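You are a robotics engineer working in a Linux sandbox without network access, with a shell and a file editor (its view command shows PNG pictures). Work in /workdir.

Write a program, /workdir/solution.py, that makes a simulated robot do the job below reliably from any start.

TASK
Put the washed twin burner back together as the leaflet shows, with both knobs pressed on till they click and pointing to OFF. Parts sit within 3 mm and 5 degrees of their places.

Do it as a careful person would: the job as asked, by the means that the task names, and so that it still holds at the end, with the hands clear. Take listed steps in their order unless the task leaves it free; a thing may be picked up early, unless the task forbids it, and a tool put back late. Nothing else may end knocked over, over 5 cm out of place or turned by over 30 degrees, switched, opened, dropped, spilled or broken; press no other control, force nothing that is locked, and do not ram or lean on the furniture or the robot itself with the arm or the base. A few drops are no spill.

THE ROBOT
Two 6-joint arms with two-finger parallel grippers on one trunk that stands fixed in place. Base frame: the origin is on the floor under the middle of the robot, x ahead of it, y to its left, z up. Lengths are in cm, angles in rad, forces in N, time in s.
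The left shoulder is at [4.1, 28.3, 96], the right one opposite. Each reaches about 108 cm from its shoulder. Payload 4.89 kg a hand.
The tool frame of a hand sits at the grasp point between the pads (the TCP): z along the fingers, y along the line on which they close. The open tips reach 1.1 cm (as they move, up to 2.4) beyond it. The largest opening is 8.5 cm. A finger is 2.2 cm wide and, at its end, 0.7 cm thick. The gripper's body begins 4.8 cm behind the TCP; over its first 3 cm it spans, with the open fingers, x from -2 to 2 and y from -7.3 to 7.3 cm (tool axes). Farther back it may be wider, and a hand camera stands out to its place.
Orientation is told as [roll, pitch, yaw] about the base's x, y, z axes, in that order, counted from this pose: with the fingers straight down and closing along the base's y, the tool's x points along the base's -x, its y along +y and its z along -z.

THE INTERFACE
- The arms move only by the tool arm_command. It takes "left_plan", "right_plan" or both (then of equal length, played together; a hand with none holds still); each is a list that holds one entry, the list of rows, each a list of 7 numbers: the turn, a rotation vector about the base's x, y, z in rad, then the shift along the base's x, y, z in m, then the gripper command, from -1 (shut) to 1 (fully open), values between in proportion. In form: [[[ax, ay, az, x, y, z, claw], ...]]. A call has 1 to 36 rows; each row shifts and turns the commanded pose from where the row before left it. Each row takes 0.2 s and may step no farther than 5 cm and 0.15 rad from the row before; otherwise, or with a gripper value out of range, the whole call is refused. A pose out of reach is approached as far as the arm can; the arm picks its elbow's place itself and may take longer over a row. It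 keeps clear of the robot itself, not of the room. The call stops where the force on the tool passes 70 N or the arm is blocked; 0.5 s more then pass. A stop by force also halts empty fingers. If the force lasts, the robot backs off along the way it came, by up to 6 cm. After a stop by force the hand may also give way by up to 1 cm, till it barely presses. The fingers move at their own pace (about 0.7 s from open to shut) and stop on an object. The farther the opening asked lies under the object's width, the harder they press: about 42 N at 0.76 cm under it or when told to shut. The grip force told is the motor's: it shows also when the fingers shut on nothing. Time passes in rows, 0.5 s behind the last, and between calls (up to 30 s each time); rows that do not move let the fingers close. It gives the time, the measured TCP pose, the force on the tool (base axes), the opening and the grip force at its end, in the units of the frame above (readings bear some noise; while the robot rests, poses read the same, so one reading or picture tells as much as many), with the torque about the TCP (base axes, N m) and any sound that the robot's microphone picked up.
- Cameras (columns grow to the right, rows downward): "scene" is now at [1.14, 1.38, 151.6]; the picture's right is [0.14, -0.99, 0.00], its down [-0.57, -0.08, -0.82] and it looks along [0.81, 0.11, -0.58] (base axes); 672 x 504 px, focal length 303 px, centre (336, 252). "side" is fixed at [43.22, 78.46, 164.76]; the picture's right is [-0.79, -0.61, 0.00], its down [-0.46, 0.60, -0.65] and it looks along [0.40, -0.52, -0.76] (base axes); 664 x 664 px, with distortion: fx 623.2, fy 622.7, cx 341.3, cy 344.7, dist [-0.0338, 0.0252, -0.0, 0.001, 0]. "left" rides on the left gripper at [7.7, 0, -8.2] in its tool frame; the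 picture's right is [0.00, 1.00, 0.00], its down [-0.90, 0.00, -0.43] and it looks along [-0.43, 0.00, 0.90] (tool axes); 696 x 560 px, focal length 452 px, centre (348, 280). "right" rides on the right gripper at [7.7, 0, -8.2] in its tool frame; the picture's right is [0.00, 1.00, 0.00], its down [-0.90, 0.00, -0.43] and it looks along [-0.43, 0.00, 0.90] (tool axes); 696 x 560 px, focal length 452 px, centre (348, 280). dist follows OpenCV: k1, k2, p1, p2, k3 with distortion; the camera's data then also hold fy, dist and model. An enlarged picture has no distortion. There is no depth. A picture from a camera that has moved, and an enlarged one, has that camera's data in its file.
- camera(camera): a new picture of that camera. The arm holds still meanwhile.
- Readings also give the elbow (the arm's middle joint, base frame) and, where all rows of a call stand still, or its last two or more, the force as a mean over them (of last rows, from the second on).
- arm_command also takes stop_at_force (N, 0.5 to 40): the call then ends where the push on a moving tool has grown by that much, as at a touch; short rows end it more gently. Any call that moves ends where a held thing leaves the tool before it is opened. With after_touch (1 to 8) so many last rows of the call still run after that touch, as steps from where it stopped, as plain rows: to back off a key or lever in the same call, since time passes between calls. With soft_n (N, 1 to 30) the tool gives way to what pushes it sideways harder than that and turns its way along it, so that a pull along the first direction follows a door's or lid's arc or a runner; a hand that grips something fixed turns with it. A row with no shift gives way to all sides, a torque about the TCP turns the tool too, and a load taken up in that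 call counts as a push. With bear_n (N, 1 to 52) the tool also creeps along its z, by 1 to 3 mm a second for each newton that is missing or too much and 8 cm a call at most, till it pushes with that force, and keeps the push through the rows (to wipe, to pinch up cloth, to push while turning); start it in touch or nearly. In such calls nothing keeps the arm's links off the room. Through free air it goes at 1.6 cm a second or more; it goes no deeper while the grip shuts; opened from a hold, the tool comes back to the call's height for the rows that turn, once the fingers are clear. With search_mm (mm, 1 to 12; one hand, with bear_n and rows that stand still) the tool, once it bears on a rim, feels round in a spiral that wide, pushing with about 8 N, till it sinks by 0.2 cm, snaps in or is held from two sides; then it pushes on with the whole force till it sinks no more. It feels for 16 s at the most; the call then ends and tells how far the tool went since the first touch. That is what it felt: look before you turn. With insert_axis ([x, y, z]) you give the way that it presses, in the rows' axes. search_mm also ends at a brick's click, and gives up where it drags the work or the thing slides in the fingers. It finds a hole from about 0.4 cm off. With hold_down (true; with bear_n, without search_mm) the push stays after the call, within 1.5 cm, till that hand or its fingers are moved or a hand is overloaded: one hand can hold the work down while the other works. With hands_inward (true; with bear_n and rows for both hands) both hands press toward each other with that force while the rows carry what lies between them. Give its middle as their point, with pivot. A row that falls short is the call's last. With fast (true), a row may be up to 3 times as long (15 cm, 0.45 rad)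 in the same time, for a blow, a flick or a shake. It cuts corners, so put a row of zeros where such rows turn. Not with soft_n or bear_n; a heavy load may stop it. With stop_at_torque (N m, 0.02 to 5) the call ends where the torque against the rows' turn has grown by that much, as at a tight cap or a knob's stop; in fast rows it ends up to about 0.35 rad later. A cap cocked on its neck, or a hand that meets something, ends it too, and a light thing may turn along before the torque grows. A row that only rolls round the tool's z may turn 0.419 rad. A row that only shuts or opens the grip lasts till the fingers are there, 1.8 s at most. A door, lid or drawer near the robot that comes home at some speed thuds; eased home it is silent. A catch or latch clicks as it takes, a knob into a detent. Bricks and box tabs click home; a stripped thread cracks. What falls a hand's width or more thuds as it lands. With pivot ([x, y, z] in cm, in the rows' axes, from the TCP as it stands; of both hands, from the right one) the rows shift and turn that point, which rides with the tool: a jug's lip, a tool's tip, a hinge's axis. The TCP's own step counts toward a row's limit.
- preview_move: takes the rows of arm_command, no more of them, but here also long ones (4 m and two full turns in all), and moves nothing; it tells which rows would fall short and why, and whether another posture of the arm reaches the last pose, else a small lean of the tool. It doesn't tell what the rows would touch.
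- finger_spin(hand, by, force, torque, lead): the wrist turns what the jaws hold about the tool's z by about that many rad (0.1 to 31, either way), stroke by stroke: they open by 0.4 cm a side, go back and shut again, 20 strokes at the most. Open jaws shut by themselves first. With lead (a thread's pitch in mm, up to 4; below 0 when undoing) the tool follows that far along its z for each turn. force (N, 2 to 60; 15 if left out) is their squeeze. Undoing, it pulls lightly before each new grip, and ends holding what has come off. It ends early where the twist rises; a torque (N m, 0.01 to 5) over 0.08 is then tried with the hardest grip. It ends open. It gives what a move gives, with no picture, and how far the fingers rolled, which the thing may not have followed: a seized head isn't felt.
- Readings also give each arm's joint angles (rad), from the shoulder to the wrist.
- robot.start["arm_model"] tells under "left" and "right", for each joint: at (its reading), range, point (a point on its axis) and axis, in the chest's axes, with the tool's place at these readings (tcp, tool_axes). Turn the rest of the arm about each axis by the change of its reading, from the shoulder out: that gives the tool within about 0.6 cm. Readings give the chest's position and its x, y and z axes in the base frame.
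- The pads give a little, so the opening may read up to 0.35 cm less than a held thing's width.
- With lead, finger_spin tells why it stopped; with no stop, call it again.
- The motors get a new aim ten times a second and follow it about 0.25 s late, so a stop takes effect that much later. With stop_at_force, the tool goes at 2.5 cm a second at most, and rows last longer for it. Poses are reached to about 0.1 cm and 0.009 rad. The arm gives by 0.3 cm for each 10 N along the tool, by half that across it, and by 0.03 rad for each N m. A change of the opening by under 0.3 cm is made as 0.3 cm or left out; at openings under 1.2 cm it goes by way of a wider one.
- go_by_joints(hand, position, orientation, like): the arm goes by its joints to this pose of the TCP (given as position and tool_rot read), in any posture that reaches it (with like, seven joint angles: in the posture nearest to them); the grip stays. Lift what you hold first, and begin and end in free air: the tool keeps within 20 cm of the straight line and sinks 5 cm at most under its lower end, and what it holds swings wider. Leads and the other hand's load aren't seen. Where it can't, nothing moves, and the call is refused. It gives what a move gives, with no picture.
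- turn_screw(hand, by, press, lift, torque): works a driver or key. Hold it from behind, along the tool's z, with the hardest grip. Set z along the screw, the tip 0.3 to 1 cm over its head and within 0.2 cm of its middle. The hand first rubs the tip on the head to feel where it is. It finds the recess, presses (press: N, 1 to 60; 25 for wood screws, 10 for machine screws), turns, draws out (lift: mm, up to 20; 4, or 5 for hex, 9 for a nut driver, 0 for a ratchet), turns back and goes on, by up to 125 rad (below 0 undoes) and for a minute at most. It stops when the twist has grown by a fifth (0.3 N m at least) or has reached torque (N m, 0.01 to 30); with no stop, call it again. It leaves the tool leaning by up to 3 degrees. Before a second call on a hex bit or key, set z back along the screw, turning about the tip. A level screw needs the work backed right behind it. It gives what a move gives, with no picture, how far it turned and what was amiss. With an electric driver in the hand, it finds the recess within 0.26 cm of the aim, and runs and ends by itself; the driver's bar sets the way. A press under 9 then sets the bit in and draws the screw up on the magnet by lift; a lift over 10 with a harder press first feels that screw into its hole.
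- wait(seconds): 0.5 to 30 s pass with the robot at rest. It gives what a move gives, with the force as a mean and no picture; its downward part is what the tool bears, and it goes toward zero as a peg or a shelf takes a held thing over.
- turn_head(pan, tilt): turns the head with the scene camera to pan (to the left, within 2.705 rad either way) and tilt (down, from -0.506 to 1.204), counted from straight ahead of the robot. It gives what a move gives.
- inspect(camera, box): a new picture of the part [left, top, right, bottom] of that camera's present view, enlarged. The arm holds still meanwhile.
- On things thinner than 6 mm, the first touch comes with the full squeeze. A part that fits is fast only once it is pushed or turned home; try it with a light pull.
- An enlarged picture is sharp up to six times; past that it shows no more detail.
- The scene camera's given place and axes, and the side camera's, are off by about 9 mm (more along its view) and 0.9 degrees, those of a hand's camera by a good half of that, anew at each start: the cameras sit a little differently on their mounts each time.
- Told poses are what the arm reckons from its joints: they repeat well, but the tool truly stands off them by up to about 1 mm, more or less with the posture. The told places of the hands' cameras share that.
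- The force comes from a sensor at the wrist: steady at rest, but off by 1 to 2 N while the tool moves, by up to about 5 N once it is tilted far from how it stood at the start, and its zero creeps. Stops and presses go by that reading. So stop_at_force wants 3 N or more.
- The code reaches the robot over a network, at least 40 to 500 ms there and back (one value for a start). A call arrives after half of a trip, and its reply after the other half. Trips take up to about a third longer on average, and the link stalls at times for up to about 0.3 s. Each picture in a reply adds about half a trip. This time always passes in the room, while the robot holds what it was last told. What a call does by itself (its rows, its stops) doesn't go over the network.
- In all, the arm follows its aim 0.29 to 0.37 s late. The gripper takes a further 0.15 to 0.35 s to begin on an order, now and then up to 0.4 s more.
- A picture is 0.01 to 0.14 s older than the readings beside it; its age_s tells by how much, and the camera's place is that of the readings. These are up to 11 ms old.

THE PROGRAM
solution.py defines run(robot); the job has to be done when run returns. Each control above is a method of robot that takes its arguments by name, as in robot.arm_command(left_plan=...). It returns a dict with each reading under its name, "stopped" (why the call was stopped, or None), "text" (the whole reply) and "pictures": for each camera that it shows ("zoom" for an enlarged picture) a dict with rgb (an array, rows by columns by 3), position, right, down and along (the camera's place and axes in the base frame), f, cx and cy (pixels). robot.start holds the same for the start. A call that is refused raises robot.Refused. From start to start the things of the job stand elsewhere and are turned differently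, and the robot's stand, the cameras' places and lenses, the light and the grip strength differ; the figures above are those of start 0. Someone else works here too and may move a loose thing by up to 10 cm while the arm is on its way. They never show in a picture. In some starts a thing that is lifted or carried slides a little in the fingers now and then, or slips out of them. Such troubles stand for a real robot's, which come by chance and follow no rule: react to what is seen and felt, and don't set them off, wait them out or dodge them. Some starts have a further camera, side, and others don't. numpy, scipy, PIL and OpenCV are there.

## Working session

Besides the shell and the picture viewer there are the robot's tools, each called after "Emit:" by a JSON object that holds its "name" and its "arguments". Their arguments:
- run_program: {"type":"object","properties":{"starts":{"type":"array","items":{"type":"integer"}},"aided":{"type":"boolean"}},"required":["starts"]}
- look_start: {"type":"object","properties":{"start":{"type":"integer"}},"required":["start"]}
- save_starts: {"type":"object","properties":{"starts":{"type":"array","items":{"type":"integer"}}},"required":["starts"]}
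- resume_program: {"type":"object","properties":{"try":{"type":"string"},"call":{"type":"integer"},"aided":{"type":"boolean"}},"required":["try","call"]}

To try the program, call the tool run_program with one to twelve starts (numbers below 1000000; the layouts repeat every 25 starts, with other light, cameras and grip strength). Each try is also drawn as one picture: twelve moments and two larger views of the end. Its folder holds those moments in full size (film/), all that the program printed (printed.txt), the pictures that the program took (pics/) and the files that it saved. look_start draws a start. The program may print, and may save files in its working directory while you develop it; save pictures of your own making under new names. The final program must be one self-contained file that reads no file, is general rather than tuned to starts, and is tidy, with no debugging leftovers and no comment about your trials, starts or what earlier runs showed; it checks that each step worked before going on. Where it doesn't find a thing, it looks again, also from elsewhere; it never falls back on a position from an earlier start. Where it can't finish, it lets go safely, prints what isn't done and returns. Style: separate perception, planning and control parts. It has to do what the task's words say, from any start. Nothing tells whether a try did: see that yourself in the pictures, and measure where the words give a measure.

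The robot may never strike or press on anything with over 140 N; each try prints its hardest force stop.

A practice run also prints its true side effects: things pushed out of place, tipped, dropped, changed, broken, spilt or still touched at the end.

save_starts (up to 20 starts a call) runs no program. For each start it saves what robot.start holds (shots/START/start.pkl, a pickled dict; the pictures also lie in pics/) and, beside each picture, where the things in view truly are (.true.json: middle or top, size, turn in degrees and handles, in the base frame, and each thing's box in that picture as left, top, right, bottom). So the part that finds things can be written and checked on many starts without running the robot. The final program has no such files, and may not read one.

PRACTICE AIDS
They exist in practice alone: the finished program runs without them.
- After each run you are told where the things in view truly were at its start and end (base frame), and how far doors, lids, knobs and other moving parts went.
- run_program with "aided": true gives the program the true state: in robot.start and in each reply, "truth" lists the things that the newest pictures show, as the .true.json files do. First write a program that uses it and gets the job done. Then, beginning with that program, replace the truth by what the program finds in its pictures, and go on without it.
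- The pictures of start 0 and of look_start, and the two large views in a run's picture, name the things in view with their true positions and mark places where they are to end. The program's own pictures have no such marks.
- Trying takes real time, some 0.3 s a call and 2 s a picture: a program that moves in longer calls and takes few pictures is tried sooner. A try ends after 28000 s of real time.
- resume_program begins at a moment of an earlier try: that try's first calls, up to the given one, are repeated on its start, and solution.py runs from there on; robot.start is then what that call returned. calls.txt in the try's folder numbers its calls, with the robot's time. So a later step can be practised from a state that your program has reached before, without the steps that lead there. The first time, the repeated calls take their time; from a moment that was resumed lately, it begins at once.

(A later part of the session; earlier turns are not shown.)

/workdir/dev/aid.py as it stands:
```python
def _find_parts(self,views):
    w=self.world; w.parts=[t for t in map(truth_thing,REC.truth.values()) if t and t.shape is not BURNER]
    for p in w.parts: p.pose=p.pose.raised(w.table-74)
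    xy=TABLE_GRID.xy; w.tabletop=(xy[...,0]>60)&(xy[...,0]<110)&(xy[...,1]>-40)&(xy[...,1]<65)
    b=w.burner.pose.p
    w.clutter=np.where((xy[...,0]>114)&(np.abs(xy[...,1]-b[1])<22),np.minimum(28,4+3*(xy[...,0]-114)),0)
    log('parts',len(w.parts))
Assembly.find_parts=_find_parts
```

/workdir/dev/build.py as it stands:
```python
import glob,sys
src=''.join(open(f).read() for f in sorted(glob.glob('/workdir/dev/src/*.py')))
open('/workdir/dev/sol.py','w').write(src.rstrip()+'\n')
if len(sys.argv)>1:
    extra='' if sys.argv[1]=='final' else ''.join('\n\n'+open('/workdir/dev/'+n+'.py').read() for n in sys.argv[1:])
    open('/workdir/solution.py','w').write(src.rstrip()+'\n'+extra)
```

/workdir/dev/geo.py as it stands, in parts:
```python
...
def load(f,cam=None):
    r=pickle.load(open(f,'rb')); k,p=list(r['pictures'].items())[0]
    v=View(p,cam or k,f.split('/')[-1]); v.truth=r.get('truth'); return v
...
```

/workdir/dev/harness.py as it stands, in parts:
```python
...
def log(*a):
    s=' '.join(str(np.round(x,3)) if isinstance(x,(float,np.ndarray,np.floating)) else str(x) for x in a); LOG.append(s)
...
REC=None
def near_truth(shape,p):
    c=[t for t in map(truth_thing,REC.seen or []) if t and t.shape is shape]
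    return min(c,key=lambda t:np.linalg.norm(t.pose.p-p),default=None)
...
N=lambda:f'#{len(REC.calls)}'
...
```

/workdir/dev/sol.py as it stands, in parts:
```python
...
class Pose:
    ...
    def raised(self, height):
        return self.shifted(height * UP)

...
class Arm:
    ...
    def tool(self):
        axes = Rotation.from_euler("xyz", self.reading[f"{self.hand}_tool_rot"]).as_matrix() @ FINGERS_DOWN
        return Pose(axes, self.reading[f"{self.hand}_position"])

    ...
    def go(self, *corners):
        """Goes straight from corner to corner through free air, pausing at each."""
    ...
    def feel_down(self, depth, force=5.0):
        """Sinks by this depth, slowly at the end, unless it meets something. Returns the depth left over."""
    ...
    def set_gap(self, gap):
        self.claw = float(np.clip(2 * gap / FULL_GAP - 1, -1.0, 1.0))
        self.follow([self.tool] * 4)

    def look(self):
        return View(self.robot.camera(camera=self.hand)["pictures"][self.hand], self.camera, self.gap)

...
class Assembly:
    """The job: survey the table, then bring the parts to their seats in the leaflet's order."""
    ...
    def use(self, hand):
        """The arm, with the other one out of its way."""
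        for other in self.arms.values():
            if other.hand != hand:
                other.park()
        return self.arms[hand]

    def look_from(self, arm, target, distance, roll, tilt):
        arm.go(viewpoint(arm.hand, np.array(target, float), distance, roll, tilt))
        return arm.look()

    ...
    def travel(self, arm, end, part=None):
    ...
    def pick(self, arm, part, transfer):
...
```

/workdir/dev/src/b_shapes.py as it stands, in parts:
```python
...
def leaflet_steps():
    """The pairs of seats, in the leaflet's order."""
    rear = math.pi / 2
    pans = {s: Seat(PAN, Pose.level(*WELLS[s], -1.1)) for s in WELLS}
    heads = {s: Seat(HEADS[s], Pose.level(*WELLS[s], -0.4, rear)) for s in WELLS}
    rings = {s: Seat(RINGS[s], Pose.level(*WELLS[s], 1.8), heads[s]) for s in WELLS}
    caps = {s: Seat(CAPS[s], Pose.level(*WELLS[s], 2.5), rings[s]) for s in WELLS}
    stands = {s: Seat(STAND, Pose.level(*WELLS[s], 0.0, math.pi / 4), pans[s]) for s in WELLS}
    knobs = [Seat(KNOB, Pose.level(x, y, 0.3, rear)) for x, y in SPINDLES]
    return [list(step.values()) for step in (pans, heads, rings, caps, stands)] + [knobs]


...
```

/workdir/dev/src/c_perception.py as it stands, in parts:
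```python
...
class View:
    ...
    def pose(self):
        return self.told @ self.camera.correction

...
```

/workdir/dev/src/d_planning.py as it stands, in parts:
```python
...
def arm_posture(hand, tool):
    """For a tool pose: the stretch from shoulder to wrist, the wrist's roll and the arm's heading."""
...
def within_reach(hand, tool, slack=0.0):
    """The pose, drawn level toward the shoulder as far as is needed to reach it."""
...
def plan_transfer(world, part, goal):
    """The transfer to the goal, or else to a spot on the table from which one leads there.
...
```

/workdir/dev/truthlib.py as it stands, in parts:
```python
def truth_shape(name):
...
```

View /workdir/runs/007_start0/film.png

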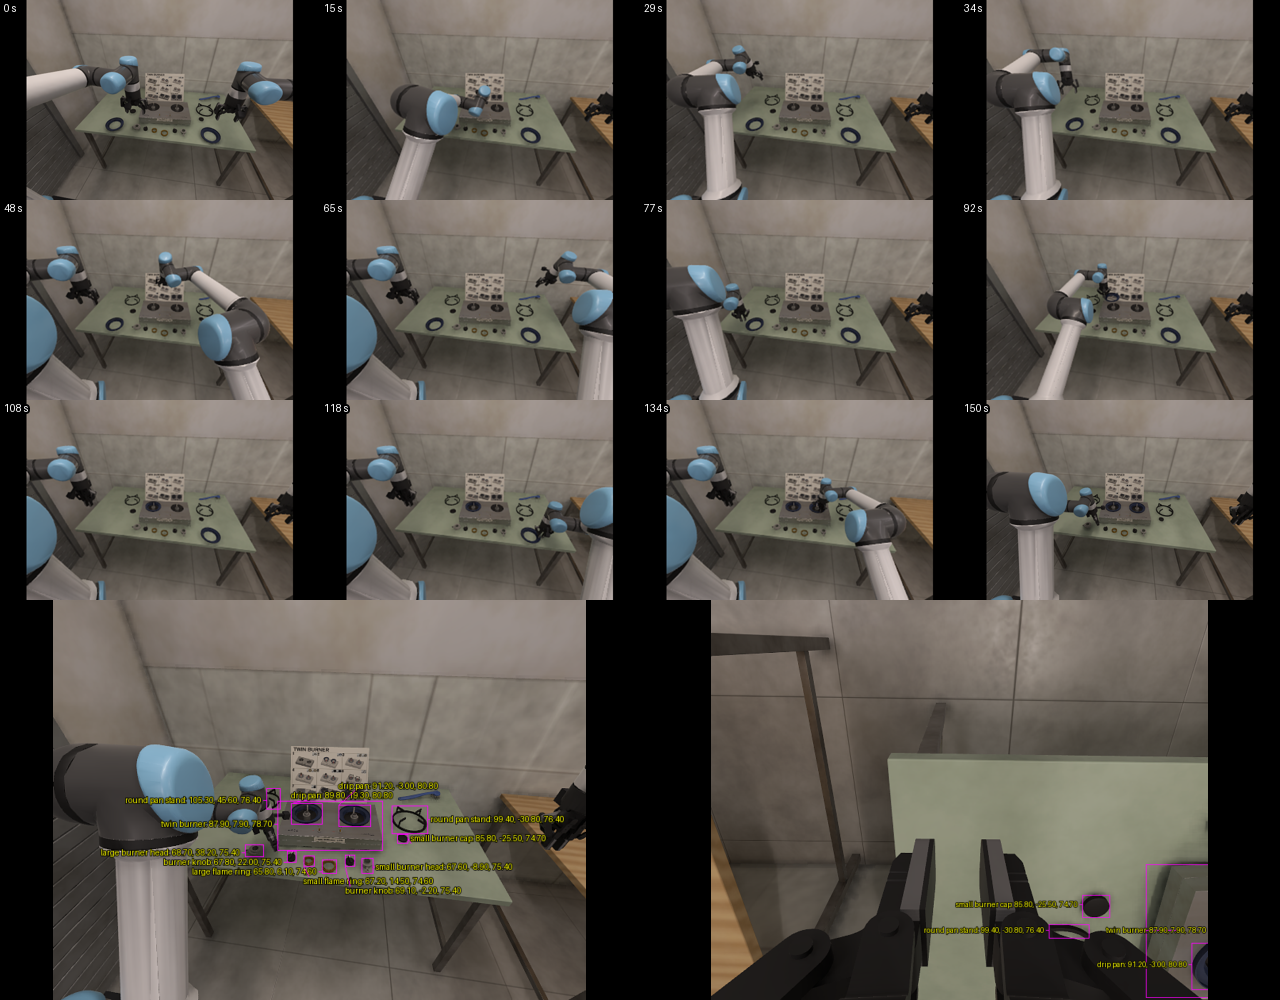

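```bash
cd /workdir/dev; sed -i 's/Pose.level(\*WELLS\[s\], -1.1)/Pose.level(*WELLS[s], -1.17)/' src/b_shapes.py
cat >> aid.py <<'EOF'
def _bring(self, part, seat):
    for attempt in range(5):
        try:
            goal = self.world.burner.pose @ seat.place
            transfer, place, _ = plan_transfer(self.world, part, goal)
            arm = self.use(transfer.hand)
            self.pick(arm, part, transfer)
            self.place(arm, part, transfer, place, seat if place is goal else None)
            if place is goal:
                seat.part = part; return
        except Mishap as m:
            log(N(),'MISHAP',m,'gap',arm.gap)
            v=arm.look()
            log('    truth',[(t['name'],t['centre'],t['yaw'],t['tilt']) for t in REC.seen if truth_shape(t['name']) is part.shape],'tcp',arm.tool.p)
            if arm.load and abs(arm.gap-transfer.grasp.width)<0.6 and arm.gap>0.15:
                t=near_truth(part.shape,arm.tool.p)
                if t and np.linalg.norm(t.pose.p-(arm.tool@arm.load.pose).p)<3:
                    # still held: put it back where it came from
                    self.travel(arm,transfer.pick.raised(3),part); arm.feel_down(3.2); 
            arm.set_gap(transfer.grasp.opening); arm.load=None
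            arm.go(within_reach(arm.hand,arm.tool.raised(8)))
            self.look_from(arm,(arm.tool.p[0],arm.tool.p[1],74),38,2.6*np.sign(arm_posture(arm.hand,arm.tool)[1]),0.45)
            s=self.robot.camera(camera='scene'); seen=list(REC.seen); arm.look(); seen+=REC.seen; REC.seen=seen
            taken=[p for p in self.world.parts if p is not part and p.shape is part.shape]
            c=[t for t in map(truth_thing,seen) if t and t.shape is part.shape and all(np.linalg.norm(t.pose.p-p.pose.p)>1 for p in taken)]
            if not c: log('lost'); raise
            log('    now at',c[0].pose.p,'tilt',c[0].tilt)
            if c[0].tilt>10: raise
            part.pose=c[0].pose
Assembly.bring=_bring
EOF
python3 build.py truthlib harness aid
```

```text
(no output)
```

Emit:
{"name": "run_program", "arguments": {"starts": [0,1,2,3], "aided": true}}

```text
start 0: the program ran to its end; ended at 910 s after 461 calls; force stops 0; side effects: none; picture: runs/008_start0/film.png
truly, at the start (base frame, cm): twin burner middle [87.9, 7.9, 78.7], turned -86.0 degrees; drip pan middle [68.5, 48.8, 75.0], turned 47.0 degrees; large burner head middle [68.0, 29.9, 75.4], turned 4.0 degrees; large flame ring middle [65.8, 6.1, 74.6], turned 19.0 degrees; large burner cap middle [87.7, 39.1, 74.7], turned -99.0 degrees; round pan stand middle [105.3, 45.6, 76.4], turned 105.0 degrees; drip pan middle [68.1, -29.8, 75.0], turned -124.0 degrees; small burner head middle [67.6, -8.9, 75.4], turned 92.0 degrees; small flame ring middle [67.2, 14.5, 74.6], turned 20.0 degrees; small burner cap middle [85.8, -25.5, 74.7], turned -37.0 degrees; round pan stand middle [99.4, -30.8, 76.4], turned 178.0 degrees; burner knob middle [67.8, 22.0, 75.4], turned -105.0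 degrees; burner knob middle [69.1, -2.2, 75.4], turned -70.0 degrees
truly, at the end (base frame, cm): twin burner middle [87.8, 7.9, 78.7], turned -86.0 degrees; drip pan middle [89.7, 19.3, 80.8], turned 39.0 degrees; large burner head middle [90.6, 19.3, 82.0], turned -87.0 degrees; large flame ring middle [89.8, 19.2, 83.4], turned -26.0 degrees; large burner cap middle [89.7, 19.2, 84.2], turned -77.0 degrees; round pan stand middle [89.8, 19.3, 83.4], turned -176.0 degrees; drip pan middle [91.2, -3.0, 80.8], turned -177.0 degrees; small burner head middle [92.4, -2.9, 82.0], turned -87.0 degrees; small flame ring middle [91.3, -2.9, 83.4], turned 179.0 degrees; small burner cap middle [91.4, -2.9, 84.2], turned -67.0 degrees; round pan stand middle [91.2, -2.8, 83.4], turned -86.0 degrees; burner knob middle [78.6, 11.8, 82.7], turned -87.0 degrees; burner knob middle [79.2, 2.9, 82.7], turned -86.0 degrees
#453 MISHAP the left arm did not get through (None) gap 5.2
    truth [('burner knob', [78.6, 11.8, 82.7], -87.0, 0), ('burner knob', [79.2, 2.9, 82.7], -86.0, 0)] tcp [78.99  2.64 89.01]
    now at [79.2  2.9 81.3] tilt 0
calls 461 real 859 cpu 20

start 1: the program ran to its end; ended at 973 s after 500 calls; force stops 0; side effects: none; picture: runs/008_start1/film.png
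truly, at the start (base frame, cm): twin burner middle [91.1, 20.1, 78.7], turned -88.0 degrees; drip pan middle [71.4, 57.4, 75.0], turned -142.0 degrees; large burner head middle [70.1, 39.5, 75.4], turned 1.0 degrees; large flame ring middle [72.6, 15.5, 74.6], turned -90.0 degrees; large burner cap middle [88.0, 50.9, 74.7], turned -99.0 degrees; round pan stand middle [102.0, 53.5, 76.4], turned -90.0 degrees; drip pan middle [72.0, -19.8, 75.0], turned 68.0 degrees; small burner head middle [69.9, -3.1, 75.4], turned -174.0 degrees; small flame ring middle [73.4, 24.5, 74.6], turned -81.0 degrees; small burner cap middle [87.7, -7.8, 74.7], turned -120.0 degrees; round pan stand middle [104.4, -21.2, 76.4], turned -109.0 degrees; burner knob middle [74.1, 31.7, 75.4], turned -116.0 degrees; burner knob middle [69.4, 5.3, 75.4], turned -66.0 degrees
truly, at the end (base frame, cm): twin burner middle [91.0, 20.1, 78.7], turned -89.0 degrees; drip pan middle [93.4, 31.4, 80.8], turned -144.0 degrees; large burner head middle [94.1, 31.5, 82.0], turned -89.0 degrees; large flame ring middle [93.3, 31.5, 83.4], turned 152.0 degrees; large burner cap middle [93.3, 31.6, 84.2], turned -74.0 degrees; round pan stand middle [93.3, 31.4, 83.4], turned -89.0 degrees; drip pan middle [94.0, 9.0, 80.8], turned 127.0 degrees; small burner head middle [95.0, 9.0, 82.0], turned -89.0 degrees; small flame ring middle [93.8, 8.9, 83.4], turned -173.0 degrees; small burner cap middle [93.8, 8.9, 84.2], turned -168.0 degrees; round pan stand middle [94.1, 9.0, 83.4], turned -88.0 degrees; burner knob middle [82.0, 24.4, 82.7], turned -89.0 degrees; burner knob middle [82.2, 15.4, 82.7], turned -88.0 degrees
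#492 MISHAP the left arm did not get through (None) gap 5.2
    truth [('burner knob', [82.0, 24.4, 82.7], -89.0, 0), ('burner knob', [82.2, 15.4, 82.7], -88.0, 0)] tcp [81.59 15.92 88.91]
    now at [82.2 15.4 81.3] tilt 0
calls 500 real 903 cpu 21

start 2: the program ran to its end; ended at 764 s after 337 calls; force stops 0; side effects: twin lid1 is still touched; picture: runs/008_start2/film.png
truly, at the start (base frame, cm): twin burner middle [91.2, 14.2, 78.7], turned -90.0 degrees; drip pan middle [76.4, 53.7, 75.0], turned -107.0 degrees; large burner head middle [73.3, 34.9, 75.4], turned 3.0 degrees; large flame ring middle [72.7, 11.8, 74.6], turned -87.0 degrees; large burner cap middle [92.6, 58.8, 74.7], turned -113.0 degrees; round pan stand middle [109.6, 53.6, 76.4], turned 69.0 degrees; drip pan middle [83.1, -30.7, 75.0], turned -173.0 degrees; small burner head middle [71.5, -10.6, 75.4], turned -114.0 degrees; small flame ring middle [73.2, 19.6, 74.6], turned 166.0 degrees; small burner cap middle [88.6, -17.4, 74.7], turned 68.0 degrees; round pan stand middle [108.4, -18.0, 76.4], turned 90.0 degrees; burner knob middle [69.0, 26.3, 75.4], turned -101.0 degrees; burner knob middle [72.9, 0.0, 75.4], turned -152.0 degrees
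truly, at the end (base frame, cm): twin burner middle [91.2, 14.2, 78.7], turned -90.0 degrees; drip pan middle [94.1, 25.3, 80.8], turned -95.0 degrees; large burner head middle [94.7, 25.5, 82.0], turned -90.0 degrees; large flame ring middle [93.9, 25.6, 83.4], turned 156.0 degrees; large burner cap middle [94.0, 25.7, 84.2], turned -120.0 degrees; round pan stand middle [109.6, 53.6, 76.4], turned 69.0 degrees; drip pan middle [94.0, 2.8, 80.8], turned 89.0 degrees; small burner head middle [95.0, 3.1, 82.0], turned -90.0 degrees; small flame ring middle [73.2, 19.7, 74.6], turned 165.0 degrees; small burner cap middle [88.9, -1.8, 90.2], turned 11.0 degrees; round pan stand middle [108.4, -18.0, 76.4], turned 90.0 degrees; burner knob middle [69.0, 26.3, 75.4], turned -101.0 degrees; burner knob middle [72.9, 0.0, 75.4], turned -152.0 degrees; leaflet middle [121.8, 16.4, 87.3], turned -93.0 degrees
bring
    self.place(arm, part, transfer, place, seat if place is goal else None)
    ~~~~~~~~~~^^^^^^^^^^^^^^^^^^^^^^^^^^^^^^^^^^^^^^^^^^^^^^^^^^^^^^^^^^^^^
  File "solution.py", line 1197, in w
    r=f(*a,**k)
  File "solution.py", line 1078, in place
    goal = self.sight_seat(arm, part, seat, view) if seat else goal.raised(self.height_bias(arm.hand))
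           ~~~~~~~~~~~~~~~^^^^^^^^^^^^^^^^^^^^^^^
  File "solution.py", line 1197, in w
    r=f(*a,**k)
  File "solution.py", line 1063, in sight_seat
    guess = guide.pose.raised(bias) if seat.guide else self.burner_seen_by[arm.hand]
            ^^^^^^^^^^
AttributeError: 'NoneType' object has no attribute 'pose'

calls 337 real 721 cpu 14

start 3: the program ran to its end; ended at 560 s after 236 calls; force stops 0; side effects: none; picture: runs/008_start3/film.png
truly, at the start (base frame, cm): twin burner middle [91.3, 14.0, 78.7], turned -90.0 degrees; drip pan middle [69.4, 53.4, 75.0], turned -176.0 degrees; large burner head middle [65.4, 33.1, 75.4], turned -141.0 degrees; large flame ring middle [73.0, 11.8, 74.6], turned 126.0 degrees; large burner cap middle [83.7, 43.1, 74.7], turned -95.0 degrees; round pan stand middle [100.6, 51.4, 76.4], turned 155.0 degrees; drip pan middle [74.5, -22.8, 75.0], turned -143.0 degrees; small burner head middle [69.5, -1.7, 75.4], turned 175.0 degrees; small flame ring middle [63.8, 14.5, 74.6], turned -179.0 degrees; small burner cap middle [90.5, -29.7, 74.7], turned -35.0 degrees; round pan stand middle [104.6, -22.0, 76.4], turned -83.0 degrees; burner knob middle [74.2, 25.5, 75.4], turned -2.0 degrees; burner knob middle [65.0, 6.4, 75.4], turned 70.0 degrees
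truly, at the end (base frame, cm): twin burner middle [91.3, 14.0, 78.7], turned -90.0 degrees; drip pan middle [93.8, 25.2, 80.8], turned -167.0 degrees; large burner head middle [94.7, 25.3, 82.0], turned -89.0 degrees; large flame ring middle [93.9, 25.4, 83.4], turned 101.0 degrees; large burner cap middle [93.9, 25.4, 84.2], turned -45.0 degrees; round pan stand middle [100.6, 51.4, 76.4], turned 155.0 degrees; drip pan middle [94.1, 2.9, 80.8], turned -115.0 degrees; small burner head middle [95.1, 2.9, 82.0], turned -90.0 degrees; small flame ring middle [94.0, 3.0, 83.4], turned -39.0 degrees; small burner cap middle [96.3, -29.8, 74.7], turned -146.0 degrees; round pan stand middle [104.6, -22.0, 76.4], turned -83.0 degrees; burner knob middle [74.2, 25.5, 75.4], turned -2.0 degrees; burner knob middle [65.0, 6.4, 75.4], turned 70.0 degrees; dish brush middle [121.6, -35.0, 76.0], turned -75.0 degrees
^^^^^^^^^^^^^^^^^^^^^^^^^^^^^^^^^^^^^^^^^^^^^^^^^^
  File "solution.py", line 1197, in w
    r=f(*a,**k)
  File "solution.py", line 1075, in place
    self.travel(arm, hover.shifted(-STAND_OFF * ahead(hover)) if seat else hover, part)
    ~~~~~~~~~~~^^^^^^^^^^^^^^^^^^^^^^^^^^^^^^^^^^^^^^^^^^^^^^^^^^^^^^^^^^^^^^^^^^^^^^^^
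  File "solution.py", line 1032, in travel
    arm.go(*route)
    ~~~~~~^^^^^^^^
  File "solution.py", line 945, in go
    raise Mishap(f"the {self.hand} arm did not get through ({stopped})")
<run_path>.Mishap: the right arm did not get through (stopped in row 8 (right hand): the held thing left the tool; the commanded pose is now the measured one)

calls 236 real 493 cpu 11
```

```bash
cd /workdir; ls runs; cat runs/008_start0/log.txt | tail -n +20 | cut -c1-220
```

```text
003_start0
004_start0
005_start0
006_start0
007_start0
008_start0
008_start1
008_start2
008_start3
   #62 load d [-0.016 -0.013  0.028  0.005 -0.004 -0.   ] sup 0.84 146 gap 0.31 err [ 0.02 -0.09  0.01] tilt 0
   #64 right [84.85, -6.48, 83.73] F [0.2, -0.2, -0.4] gap 0.31 None []
   #67 placed [-0.004  0.025  0.008] lean 0.1 sup 0.99 err [ 0.02 -0.08 -0.03] tilt 0
#68 PICK large burner head left tilt 0.15 D,q [49.46  2.11] [79.36  0.67] cost 1.9
   #70 locate large burner head d [0.014 0.018 0.033] sup 0.91 217 err [0.01 0.02 0.03] yaw -0.5 tilt 0
   #72 left [68.02, 29.26, 76.73] F [-0.7, -0.1, 0.8] gap 7.41 None []
   #73 locate large burner head d [-0.005 -0.013  0.016] sup 0.96 213 err [0.01 0.   0.04] yaw -0.5 tilt 0
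   #76 load d [-0.04  -0.108 -0.032  0.001  0.     0.003] sup 0.95 190 gap 5.71 err [ 0.04 -0.08  0.04] yaw -0.4 tilt 0
   #76 seat d [-0.002 -0.024  0.007]
   #78 load d [-0.003  0.002 -0.004 -0.001 -0.002  0.   ] sup 0.96 190 gap 5.71 err [ 0.06 -0.08  0.04] yaw 0.1 tilt 0
   #80 left [89.83, 19.28, 83.36] F [0.4, 0.4, 1.1] gap 5.71 None []
   #83 placed [-0.033 -0.013  0.076] lean 0.4 sup 0.99 err [ 0.06 -0.05  0.08] yaw -0.4 tilt 0
#84 PICK small burner head right tilt 0.38 D,q [67.48 -0.51] [76.67  2.55] cost 0.8
   #86 locate small burner head d [-0.002 -0.073  0.019] sup 0.96 143 err [-0.   -0.07 -0.07] yaw -0.2 tilt 0
   #88 right [69.12, -9.1, 77.11] F [-0.3, 0.2, 0.8] gap 6.05 None []
   #89 locate small burner head d [-0.013  0.001  0.056] sup 0.98 142 err [-0.02 -0.07 -0.01] yaw -0.2 tilt 0
   #92 load d [0.076 0.048 0.038 0.002 0.002 0.003] sup 0.97 125 gap 4.39 err [-0.03 -0.08 -0.02] yaw -0.2 tilt 0
   #92 seat d [0.041 0.008 0.014]
   #94 load d [-0.01   0.     0.003 -0.002 -0.004  0.   ] sup 0.97 124 gap 4.39 err [ 0.03 -0.02 -0.01] yaw -0.3 tilt 0
   #96 right [90.89, -2.91, 83.67] F [-0.6, -0.5, 0.2] gap 4.39 None []
   #99 placed [0.026 0.101 0.066] lean 0.4 sup 0.99 err [ 0.   -0.06 -0.01] yaw -0.3 tilt 0
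#100 PICK large flame ring left tilt 0.45 D,q [67.98 -0.73] [75.12 -1.82] cost 0.6
   #102 locate large flame ring d [-0.106 -0.039  0.015] sup 0.96 226 err [-0.11 -0.04  0.01] tilt 0
   #104 left [65.81, 5.72, 76.5] F [-0.5, 1.7, 0.6] gap 7.45 None []
   #105 locate large flame ring d [0.048 0.015 0.042] sup 0.95 223 err [-0.06 -0.02  0.05] tilt 0
   #108 load d [ 0.003 -0.102 -0.046  0.001 -0.009 -0.002] sup 0.95 206 gap 5.81 err [-0.01  0.06  0.05] tilt 0
   #108 seat d [-0.057  0.     0.   ]
   #110 load d [ 0.023  0.001 -0.016 -0.     0.007 -0.   ] sup 0.97 206 gap 5.81 err [ 0.02 -0.01  0.07] tilt 0
   #112 left [89.62, 18.87, 85.31] F [-1.5, 1.2, 2.8] gap 5.81 None []
   #115 placed [ 0.036 -0.039  0.118] lean 0.1 sup 0.96 err [-0.03 -0.01  0.11] tilt 0
#116 PICK small flame ring right tilt 0.45 D,q [76.4   1.27] [76.04 -2.17] cost 0.7
   #118 locate small flame ring d [0.019 0.015 0.019] sup 0.95 176 err [ 0.02  0.01 -0.07] tilt 0
   #120 right [67.1, 14.86, 76.52] F [-0.4, 0.1, 0.3] gap 5.95 None []
   #121 locate small flame ring d [ 0.025 -0.001  0.052] sup 0.96 175 err [ 0.04  0.01 -0.02] tilt 0
   #125 load d [ 0.007  0.047  0.004 -0.002 -0.006  0.002] sup 0.97 157 gap 4.35 err [-0.   -0.07 -0.03] tilt 1
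   #125 seat d [0.131 0.1   0.   ]
   #127 load d [ 0.011  0.001 -0.011 -0.     0.    -0.   ] sup 0.97 157 gap 4.35 err [ 0.05 -0.07  0.05] tilt 1
   #129 right [91.27, -3.39, 85.83] F [-0.8, 0.1, -0.8] gap 4.35 stopped in row 13 (right hand): the force on the tool changed by as much as was asked; the commanded pose now lies on the row's line, as far along as  []
#129 MISHAP the small flame ring does not go down gap 4.35
    truth [('small flame ring', [91.4, -2.9, 84.0], 152.0, 8)] tcp [91.27 -3.39 85.83]
   #133 right [67.0, 14.88, 76.54] F [1.2, 0.2, 3.0] gap 4.35 None []
    now at [67.2 14.6 74. ] tilt 0
#139 PICK small flame ring right tilt 0.45 D,q [76.29  1.28] [76.04 -2.17] cost 0.7
   #141 locate small flame ring d [-0.04  -0.059  0.015] sup 0.95 176 err [-0.04 -0.06 -0.03] tilt 0
   #143 right [67.04, 14.89, 76.63] F [-0.5, -0.4, 0.1] gap 5.95 None []
   #144 locate small flame ring d [-0.365 -0.162  0.   ] sup 0.02 174 err [ 0.09  8.88 -0.03] tilt 0
#145 MISHAP the small flame ring is not between the fingers gap 0.0
    truth [('small flame ring', [66.7, 5.5, 74.6], 18.0, 0)] tcp [67.04 14.89 76.63]
    now at [66.7  5.5 74. ] tilt 0
#152 PICK small flame ring right tilt 0.45 D,q [74.06  0.88] [76.04 -2.17] cost 0.7
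   #154 locate small flame ring d [ 0.021 -0.015  0.02 ] sup 0.97 175 err [ 0.02 -0.02 -0.02] tilt 0
   #156 right [66.78, 5.93, 76.52] F [-0.2, -0.3, 0.2] gap 5.98 None []
   #157 locate small flame ring d [0.029 0.004 0.036] sup 0.98 174 err [ 0.05 -0.01  0.01] tilt 0
   #161 load d [ 0.002  0.059  0.021 -0.003 -0.007 -0.001] sup 0.97 160 gap 4.39 err [ 0.06 -0.04  0.03] tilt 0
   #161 seat d [0.11 0.08 0.  ]
   #163 load d [ 0.009  0.003 -0.007 -0.002  0.003 -0.001] sup 0.97 160 gap 4.39 err [ 0.09 -0.09  0.03] tilt 1
   #165 right [91.17, -3.55, 85.32] F [-0.3, 0.0, 0.8] gap 4.39 None []
   #168 placed [-0.013  0.015  0.109] lean 0.5 sup 0.98 err [-0.02 -0.06  0.02] tilt 0
#169 PICK large burner cap left tilt 0.45 D,q [75.96  0.86] [74.81  1.53] cost 0.1
   #171 locate large burner cap d [0.032 0.03  0.002] sup 1.0 99 err [ 0.03  0.03 -0.  ] tilt 0
   #173 left [87.83, 39.43, 76.85] F [0.0, -0.8, -0.3] gap 7.41 None []
   #174 locate large burner cap d [ 0.022 -0.045  0.001] sup 0.97 95 err [ 0.05 -0.01 -0.  ] tilt 0
   #177 load d [-0.012  0.014 -0.085 -0.002 -0.008 -0.003] sup 0.89 80 gap 5.81 err [ 0.02 -0.02  0.12] tilt 0
   #177 seat d [-0.    -0.102  0.   ]
   #179 load d [ 0.042 -0.001 -0.049  0.     0.005  0.   ] sup 0.71 80 gap 5.81 err [ 0.02 -0.04  0.2 ] tilt 1
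   #181 left [89.69, 19.51, 86.38] F [-0.6, -0.5, 2.1] gap 5.81 None []
   #184 placed [-0.082 -0.007  0.204] lean 0.4 sup 0.8 err [ 0.01 -0.08  0.2 ] tilt 0
#185 PICK small burner cap right tilt 0.45 D,q [69.56 -1.4 ] [75.52 -2.27] cost 0.2
   #187 locate small burner cap d [ 0.011 -0.053  0.004] sup 0.99 77 err [ 0.01 -0.05 -0.09] tilt 0
   #189 right [85.84, -26.0, 77.0] F [-0.3, 0.4, 0.1] gap 5.98 None []
   #190 locate small burner cap d [ 0.012 -0.036  0.002] sup 0.92 75 err [ 0.02 -0.09 -0.08] tilt 0
   #193 load d [-0.022  0.077 -0.027  0.001 -0.03   0.002] sup 1.0 59 gap 4.35 err [ 0.01 -0.12 -0.02] tilt 0
   #193 seat d [0.095 0.067 0.   ]
   #195 load d [ 0.043  0.013 -0.124 -0.    -0.024 -0.001] sup 0.88 58 gap 4.35 err [ 0.04 -0.04  0.19] tilt 2
   #197 right [91.15, -3.48, 86.57] F [-0.1, 0.2, 0.4] gap 4.35 stopped in row 14 (right hand): the force on the tool changed by as much as was asked; the commanded pose now lies on the row's line, as far along as  []
   #200 placed [0.064 0.061 0.122] lean 0.2 sup 0.84 err [ 0.05 -0.02  0.04] tilt 0
#201 PICK pan stand left tilt 0.45 D,q [75.11  2.37] [70.83 -2.04] cost 0.2
   #203 locate pan stand d [0.053 0.023 0.042] sup 0.93 316 err [0.05 0.02 0.04] yaw -0.5 tilt 0
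   #205 left [100.04, 48.83, 79.94] F [-0.7, -0.5, 0.4] gap 2.58 None []
   #206 locate pan stand d [0.01  0.009 0.016] sup 0.91 263 err [0.06 0.03 0.05] yaw -0.5 tilt 0
   #210 load d [-0.039 -0.111 -0.045 -0.001  0.001 -0.005] sup 0.87 247 gap 0.61 err [0.02 0.03 0.15] yaw -0.1 tilt 1
   #210 seat d [-0.013  0.03   0.   ]
   #212 load d [-0.    -0.003  0.003 -0.001  0.     0.   ] sup 0.93 247 gap 0.61 err [ 0.01 -0.08  0.15] yaw -0.2 tilt 0
   #214 left [85.76, 14.56, 86.95] F [-1.3, 0.6, -0.4] gap 0.61 None []
   #217 placed [ 0.048 -0.03   0.018] lean 0.2 sup 0.91 err [0.03 0.03 0.01] yaw -0.2 tilt 0
#218 PICK pan stand right tilt 0.45 D,q [74.63  2.25] [68.9  -2.51] cost 0.2
   #220 locate pan stand d [-0.04  -0.033  0.021] sup 0.99 312 err [-0.04 -0.03 -0.07] yaw -0.2 tilt 0
   #222 right [95.18, -26.25, 79.86] F [0.0, -0.1, 0.3] gap 2.55 None []
   #223 locate pan stand d [ 0.006 -0.     0.079] sup 0.95 236 err [-0.03 -0.03  0.01] yaw -0.4 tilt 0
   #227 load d [-0.122  0.049  0.05  -0.001  0.    -0.005] sup 0.99 218 gap 0.61 err [-0.05 -0.11  0.18] yaw -0.3 tilt 1
   #227 seat d [0.049 0.066 0.   ]
   #229 load d [ 0.001  0.004  0.002  0.    -0.     0.   ] sup 0.99 218 gap 0.61 err [ 0.01 -0.12 -0.03] yaw 0.2 tilt 0
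   #232 right [87.27, -7.63, 87.04] F [-0.7, 0.3, -2.7] gap 0.61 None []
   #235 placed [0.008 0.147 0.008] lean 0.1 sup 0.97 err [ 0.04 -0.04 -0.08] yaw 0.1 tilt 0
#235 PICK knob right tilt 0.45 D,q [76.27  1.85] [73.33  2.4 ] cost 0.7
   #238 locate knob d [ 0.004 -0.097  0.017] sup 0.97 147 err [ 0.   -0.1  -0.07] yaw 0.6 tilt 0
   #240 right [67.32, 22.14, 76.61] F [-0.2, -0.1, 0.1] gap 5.2 None []
   #241 locate knob d [0.01  0.023 0.033] sup 0.99 143 err [ 0.01 -0.07 -0.04] yaw 0.6 tilt 0
   #244 load d [-0.043  0.136  0.    -0.001  0.004  0.002] sup 0.97 112 gap 3.47 err [ 0.01 -0.11 -0.07] yaw -0.2 tilt 0
   #244 seat d [ 0.034 -0.065 -0.008]
   #246 load d [-0.116 -0.     0.088 -0.002 -0.012  0.002] sup 0.97 113 gap 3.47 err [ 0.   -0.02 -0.17] yaw 0.1 tilt 0
   #248 right [78.24, 11.83, 85.0] F [0.1, 0.1, -0.4] gap 3.47 stopped in row 11 (right hand): the force on the tool changed by as much as was asked; the commanded pose now lies on the row's line, as far along as  []
   #249 right [78.14, 11.81, 83.88] F [-6.8, -3.9, 18.3] gap 3.47 None ['heard: snap']
#251 MISHAP the right arm did not get through (None) gap 5.2
    truth [('burner knob', [78.7, 11.8, 82.7], -86.0, 0), ('burner knob', [69.1, -2.2, 75.4], -70.0, 0)] tcp [78.26 11.82 88.74]
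    now at [78.7 11.8 81.3] tilt 0
#258 PICK knob right tilt 0.45 D,q [75.99  2.09] [75.96  2.08] cost 1.3
   #260 locate knob d [-0.033 -0.094  0.004] sup 0.97 143 err [-0.03 -0.09 -0.04] yaw -0.3 tilt 0
   #262 right [78.18, 12.01, 84.03] F [-0.4, 0.1, 0.4] gap 5.2 None []
   #263 locate knob d [0.035 0.007 0.024] sup 0.97 136 err [ 0.   -0.09 -0.01] yaw -0.3 tilt 0
   #265 right [72.22, 15.3, 90.06] F [0.1, -0.1, 0.2] gap 3.6 None ['heard: pop']
   #266 load d [-0.185  0.099  0.082 -0.004 -0.016 -0.005] sup 0.99 110 gap 3.6 err [-0.06 -0.   -0.13] yaw 0.4 tilt 1
   #266 seat d [ 0.014 -0.051 -0.001]
   #268 load d [ 0.041 -0.023 -0.014  0.     0.011  0.012] sup 0.97 110 gap 3.6 err [-0.05 -0.03 -0.12] yaw -0.8 tilt 1
   #270 right [78.17, 11.93, 84.16] F [-0.3, 0.2, 1.1] gap 3.6 stopped in row 13 (right hand): the force on the tool changed by as much as was asked; the commanded pose now lies on the row's line, as far along as  []
   #271 right [78.14, 11.97, 84.02] F [-5.6, -1.3, 18.7] gap 3.6 None ['heard: snap']
#273 MISHAP the right arm did not get through (None) gap 5.17
    truth [('burner knob', [78.7, 11.7, 82.7], -86.0, 0), ('burner knob', [69.1, -2.2, 75.4], -70.0, 0)] tcp [78.25 11.93 88.93]
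    now at [78.7 11.7 81.3] tilt 0
#280 PICK knob right tilt 0.45 D,q [75.92  2.09] [75.96  2.08] cost 1.3
   #282 locate knob d [-0.044 -0.007  0.007] sup 0.98 144 err [-0.04 -0.01 -0.04] yaw 0.1 tilt 0
   #284 right [78.17, 11.96, 84.08] F [-0.3, -0.1, 0.5] gap 5.17 None []
   #285 locate knob d [-0.002  0.018  0.033] sup 0.99 137 err [-0.05  0.01 -0.  ] yaw 0.2 tilt 0
   #287 right [72.17, 15.32, 90.0] F [0.4, 0.2, 0.0] gap 3.6 None ['heard: pop']
   #288 load d [-0.195  0.123  0.099 -0.004 -0.021 -0.007] sup 1.0 110 gap 3.6 err [-0.13  0.01 -0.13] yaw 0.6 tilt 0
   #288 seat d [ 0.009 -0.078  0.   ]
   #290 load d [ 0.069 -0.025 -0.034 -0.     0.016  0.014] sup 0.96 112 gap 3.6 err [-0.01 -0.03 -0.06] yaw -0.9 tilt 1
   #292 right [78.2, 11.95, 84.2] F [-1.4, -0.7, 2.2] gap 3.6 None []
   #293 right [78.16, 11.94, 84.06] F [-6.5, -5.3, 21.0] gap 3.6 None ['heard: snap']
#295 MISHAP the right arm did not get through (None) gap 5.17
    truth [('burner knob', [78.7, 11.7, 82.7], -86.0, 0), ('burner knob', [69.1, -2.2, 75.4], -70.0, 0)] tcp [78.25 11.95 88.82]
    now at [78.7 11.7 81.3] tilt 0
#302 PICK knob right tilt 0.45 D,q [75.92  2.09] [75.96  2.08] cost 1.3
   #304 locate knob d [-0.042 -0.004  0.005] sup 0.94 143 err [-0.04 -0.   -0.04] yaw -0.1 tilt 0
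   #306 right [78.21, 11.99, 83.96] F [0.2, -0.1, 0.5] gap 5.17 None []
   #307 locate knob d [ 0.005 -0.017  0.021] sup 0.99 137 err [-0.04 -0.02 -0.02] yaw -0.1 tilt 0
   #309 right [72.14, 15.34, 90.07] F [0.4, 0.1, 0.3] gap 3.6 None ['heard: pop']
   #310 load d [-0.091  0.08  -0.002 -0.001 -0.023 -0.014] sup 0.96 108 gap 3.6 err [-0.08 -0.07  0.  ] yaw -0.2 tilt 2
   #310 seat d [ 0.016 -0.073 -0.003]
   #312 load d [ 0.024 -0.004 -0.018  0.     0.002  0.001] sup 0.94 108 gap 3.6 err [ 0.02 -0.05  0.03] yaw -0.5 tilt 0
   #314 right [78.16, 11.99, 84.04] F [-0.4, -0.2, 1.4] gap 3.6 stopped in row 14 (right hand): the force on the tool changed by as much as was asked; the commanded pose now lies on the row's line, as far along as  []
   #315 right [78.12, 11.97, 83.91] F [-3.9, -4.6, 21.5] gap 3.6 None ['heard: snap']
#317 MISHAP the right arm did not get through (None) gap 5.17
    truth [('burner knob', [78.7, 11.7, 82.7], -86.0, 0), ('burner knob', [69.1, -2.2, 75.4], -70.0, 0)] tcp [78.2  11.99 88.67]
    now at [78.7 11.7 81.3] tilt 0
#324 PICK knob right tilt 0.45 D,q [75.92  2.09] [75.96  2.08] cost 1.3
   #326 locate knob d [-0.038 -0.002  0.012] sup 0.97 143 err [-0.04 -0.   -0.03] yaw -0.1 tilt 0
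   #328 right [78.22, 11.97, 84.03] F [-0.2, 0.1, 0.7] gap 5.17 None []
   #329 locate knob d [0.03  0.013 0.022] sup 0.97 137 err [-0.01  0.01 -0.01] yaw -0.1 tilt 0
   #331 right [72.21, 15.36, 90.04] F [0.5, -0.2, 0.0] gap 3.6 None ['heard: pop']
   #332 load d [-0.222  0.144  0.111 -0.004 -0.016 -0.01 ] sup 1.0 111 gap 3.6 err [-0.1  -0.06 -0.18] yaw 0.4 tilt 0
   #332 seat d [ 0.005 -0.09  -0.003]
   #334 load d [ 0.15  -0.012 -0.108  0.003  0.019  0.006] sup 0.95 110 gap 3.6 err [-0.01 -0.02  0.04] yaw -0.4 tilt 1
   #336 right [78.23, 11.96, 84.17] F [-2.9, -1.4, 4.3] gap 3.6 None []
   #337 right [78.15, 11.94, 84.02] F [-7.9, -6.4, 25.1] gap 3.6 None ['heard: snap']
#339 MISHAP the right arm did not get through (None) gap 5.17
    truth [('burner knob', [78.7, 11.7, 82.7], -86.0, 0), ('burner knob', [69.1, -2.2, 75.4], -70.0, 0)] tcp [78.26 11.95 88.55]
    now at [78.7 11.7 81.3] tilt 0
#347 PICK knob left tilt 0.38 D,q [67.5  -1.52] [70.46 -1.95] cost 0.3
   #349 locate knob d [-0.008  0.038  0.003] sup 0.93 144 err [-0.01  0.04 -0.  ] yaw 0.4 tilt 0
   #351 left [68.88, -2.5, 76.68] F [-1.2, 0.9, 0.8] gap 5.2 None []
   #352 locate knob d [-0.018 -0.     0.021] sup 0.95 141 err [-0.03  0.04  0.02] yaw 0.3 tilt 0
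   #355 load d [-0.012 -0.07   0.048 -0.     0.007 -0.002] sup 1.0 113 gap 3.54 err [-0.03  0.01 -0.01] yaw 0.8 tilt 1
   #355 seat d [0.002 0.018 0.005]
   #357 load d [-0.064  0.01   0.06  -0.001 -0.002 -0.004] sup 0.88 114 gap 3.54 err [ 0.01 -0.06 -0.06] yaw 1.0 tilt 0
   #359 left [79.1, 2.5, 85.06] F [-0.4, 0.8, -0.5] gap 3.54 stopped in row 13 (left hand): the force on the tool changed by as much as was asked; the commanded pose now lies on the row's line, as far along as t []
   #360 left [79.03, 2.5, 84.0] F [-9.1, 4.7, 20.2] gap 3.54 None ['heard: snap']
#362 MISHAP the left arm did not get through (None) gap 5.2
    truth [('burner knob', [78.7, 11.7, 82.7], -86.0, 0), ('burner knob', [79.3, 2.8, 82.7], -87.0, 0)] tcp [79.09  2.53 88.87]
    now at [79.3  2.8 81.3] tilt 0
#369 PICK knob left tilt 0.38 D,q [70.3  -1.97] [70.46 -1.95] cost 0.9
   #371 locate knob d [-0.019 -0.021 -0.016] sup 0.96 144 err [-0.02 -0.02  0.03] yaw 0.1 tilt 0
   #373 left [78.99, 2.46, 84.0] F [-0.8, 0.7, 0.2] gap 5.2 None []
   #374 locate knob d [-0.001  0.012 -0.01 ] sup 0.99 141 err [-0.02 -0.01  0.02] yaw -0.1 tilt 0
   #376 left [74.1, -2.44, 89.99] F [-0.9, 0.8, -1.2] gap 3.54 None ['heard: pop']
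   #377 load d [-0.024 -0.054 -0.038 -0.006 -0.007  0.014] sup 0.96 112 gap 3.54 err [-0.01 -0.03  0.06] yaw -0.5 tilt 0
   #377 seat d [-0.001  0.042  0.002]
   #379 load d [-0.105  0.015  0.103  0.001  0.001 -0.011] sup 0.9 115 gap 3.54 err [ 0.   -0.03 -0.15] yaw 0.6 tilt 0
   #381 left [79.07, 2.47, 85.1] F [-1.2, 0.4, -0.2] gap 3.54 stopped in row 12 (left hand): the force on the tool changed by as much as was asked; the commanded pose now lies on the row's line, as far along as t []
   #382 left [78.98, 2.45, 84.02] F [-9.9, 5.7, 22.5] gap 3.54 None ['heard: snap']
#384 MISHAP the left arm did not get through (None) gap 5.2
    truth [('burner knob', [78.6, 11.7, 82.7], -87.0, 0), ('burner knob', [79.3, 2.8, 82.7], -87.0, 0)] tcp [79.11  2.5  88.92]
    now at [79.3  2.8 81.3] tilt 0
#391 PICK knob left tilt 0.38 D,q [70.3  -1.97] [70.46 -1.95] cost 0.9
   #393 locate knob d [-0.039 -0.004 -0.015] sup 0.98 144 err [-0.04 -0.    0.03] yaw 0.3 tilt 0
   #395 left [78.97, 2.51, 84.08] F [-0.7, 1.0, 0.3] gap 5.2 None []
   #396 locate knob d [ 0.005 -0.011 -0.012] sup 0.99 142 err [-0.03 -0.02  0.01] yaw 0.2 tilt 0
   #398 left [74.05, -2.43, 89.97] F [-1.0, 1.4, -0.3] gap 3.54 None ['heard: pop']
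   #399 load d [-0.017 -0.074 -0.026 -0.005 -0.01   0.015] sup 0.97 112 gap 3.54 err [-0.   -0.04  0.04] yaw 0.1 tilt 1
   #399 seat d [-0.047  0.054  0.003]
   #401 load d [-0.12   0.012  0.113  0.001 -0.002 -0.008] sup 0.85 115 gap 3.54 err [-0.05 -0.09 -0.12] yaw 0.1 tilt 0
   #404 left [78.99, 2.51, 84.21] F [-1.7, 0.6, 1.8] gap 3.54 None []
   #405 left [78.95, 2.48, 84.04] F [-8.8, 4.2, 21.3] gap 3.54 None ['heard: snap']
#407 MISHAP the left arm did not get through (None) gap 5.2
    truth [('burner knob', [78.6, 11.8, 82.7], -87.0, 0), ('burner knob', [79.2, 2.8, 82.7], -86.0, 0)] tcp [79.06  2.53 88.95]
    now at [79.2  2.8 81.3] tilt 0
#414 PICK knob left tilt 0.38 D,q [70.38 -1.95] [70.46 -1.95] cost 0.9
   #416 locate knob d [ 0.012  0.02  -0.019] sup 0.96 144 err [0.01 0.02 0.02] yaw 0.2 tilt 0
   #418 left [78.96, 2.51, 84.12] F [-0.5, 1.2, 0.5] gap 5.2 None []
   #419 locate knob d [-0.009 -0.013 -0.012] sup 0.99 142 err [0.   0.01 0.01] yaw -0.1 tilt 0
   #421 left [74.01, -2.46, 90.01] F [-1.0, 1.4, -0.6] gap 3.54 None ['heard: pop']
   #422 load d [ 0.033 -0.037 -0.031 -0.006  0.003  0.01 ] sup 0.96 112 gap 3.54 err [0.02 0.06 0.02] yaw -0.4 tilt 0
   #422 seat d [-0.061  0.08   0.004]
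   #424 load d [-0.104  0.01   0.103  0.002  0.002 -0.01 ] sup 0.91 116 gap 3.54 err [-0.02 -0.01 -0.09] yaw 0.4 tilt 0
   #427 left [78.97, 2.59, 84.24] F [-0.7, 0.2, 1.8] gap 3.54 None []
   #428 left [78.94, 2.55, 84.12] F [-5.0, 1.0, 21.9] gap 3.54 None ['heard: snap']
#430 MISHAP the left arm did not get through (None) gap 5.2
    truth [('burner knob', [78.6, 11.8, 82.7], -87.0, 0), ('burner knob', [79.2, 2.8, 82.7], -86.0, 0)] tcp [78.98  2.65 88.94]
    now at [79.2  2.8 81.3] tilt 0
#437 PICK knob left tilt 0.38 D,q [70.38 -1.95] [70.46 -1.95] cost 0.9
   #439 locate knob d [-0.01   0.029 -0.019] sup 0.97 144 err [-0.01  0.03  0.02] yaw -0.4 tilt 0
   #441 left [78.89, 2.57, 84.04] F [-1.1, 0.3, 0.5] gap 5.2 None []
   #442 locate knob d [ 0.018  0.013 -0.001] sup 0.97 142 err [0.01 0.04 0.02] yaw -0.6 tilt 0
   #444 left [74.0, -2.4, 89.96] F [-0.6, 1.0, 0.3] gap 3.54 None ['heard: pop']
   #445 load d [-0.016 -0.041 -0.037 -0.008 -0.005  0.012] sup 1.0 112 gap 3.54 err [-0.03  0.    0.07] yaw -0.4 tilt 0
   #445 seat d [-0.111  0.094  0.003]
   #447 load d [-0.12   0.013  0.115 -0.    -0.001 -0.007] sup 0.88 115 gap 3.54 err [-0.09 -0.02 -0.15] yaw -0.2 tilt 1
   #450 left [78.94, 2.61, 85.08] F [-1.5, 1.0, -0.2] gap 3.54 stopped in row 11 (left hand): the force on the tool changed by as much as was asked; the commanded pose now lies on the row's line, as far along as t []
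   #451 left [78.87, 2.58, 84.03] F [-5.3, 2.0, 18.4] gap 3.54 None ['heard: snap']
#453 MISHAP the left arm did not get through (None) gap 5.2
    truth [('burner knob', [78.6, 11.8, 82.7], -87.0, 0), ('burner knob', [79.2, 2.9, 82.7], -86.0, 0)] tcp [78.99  2.64 89.01]
    now at [79.2  2.9 81.3] tilt 0
calls 461 real 859 cpu 20
```

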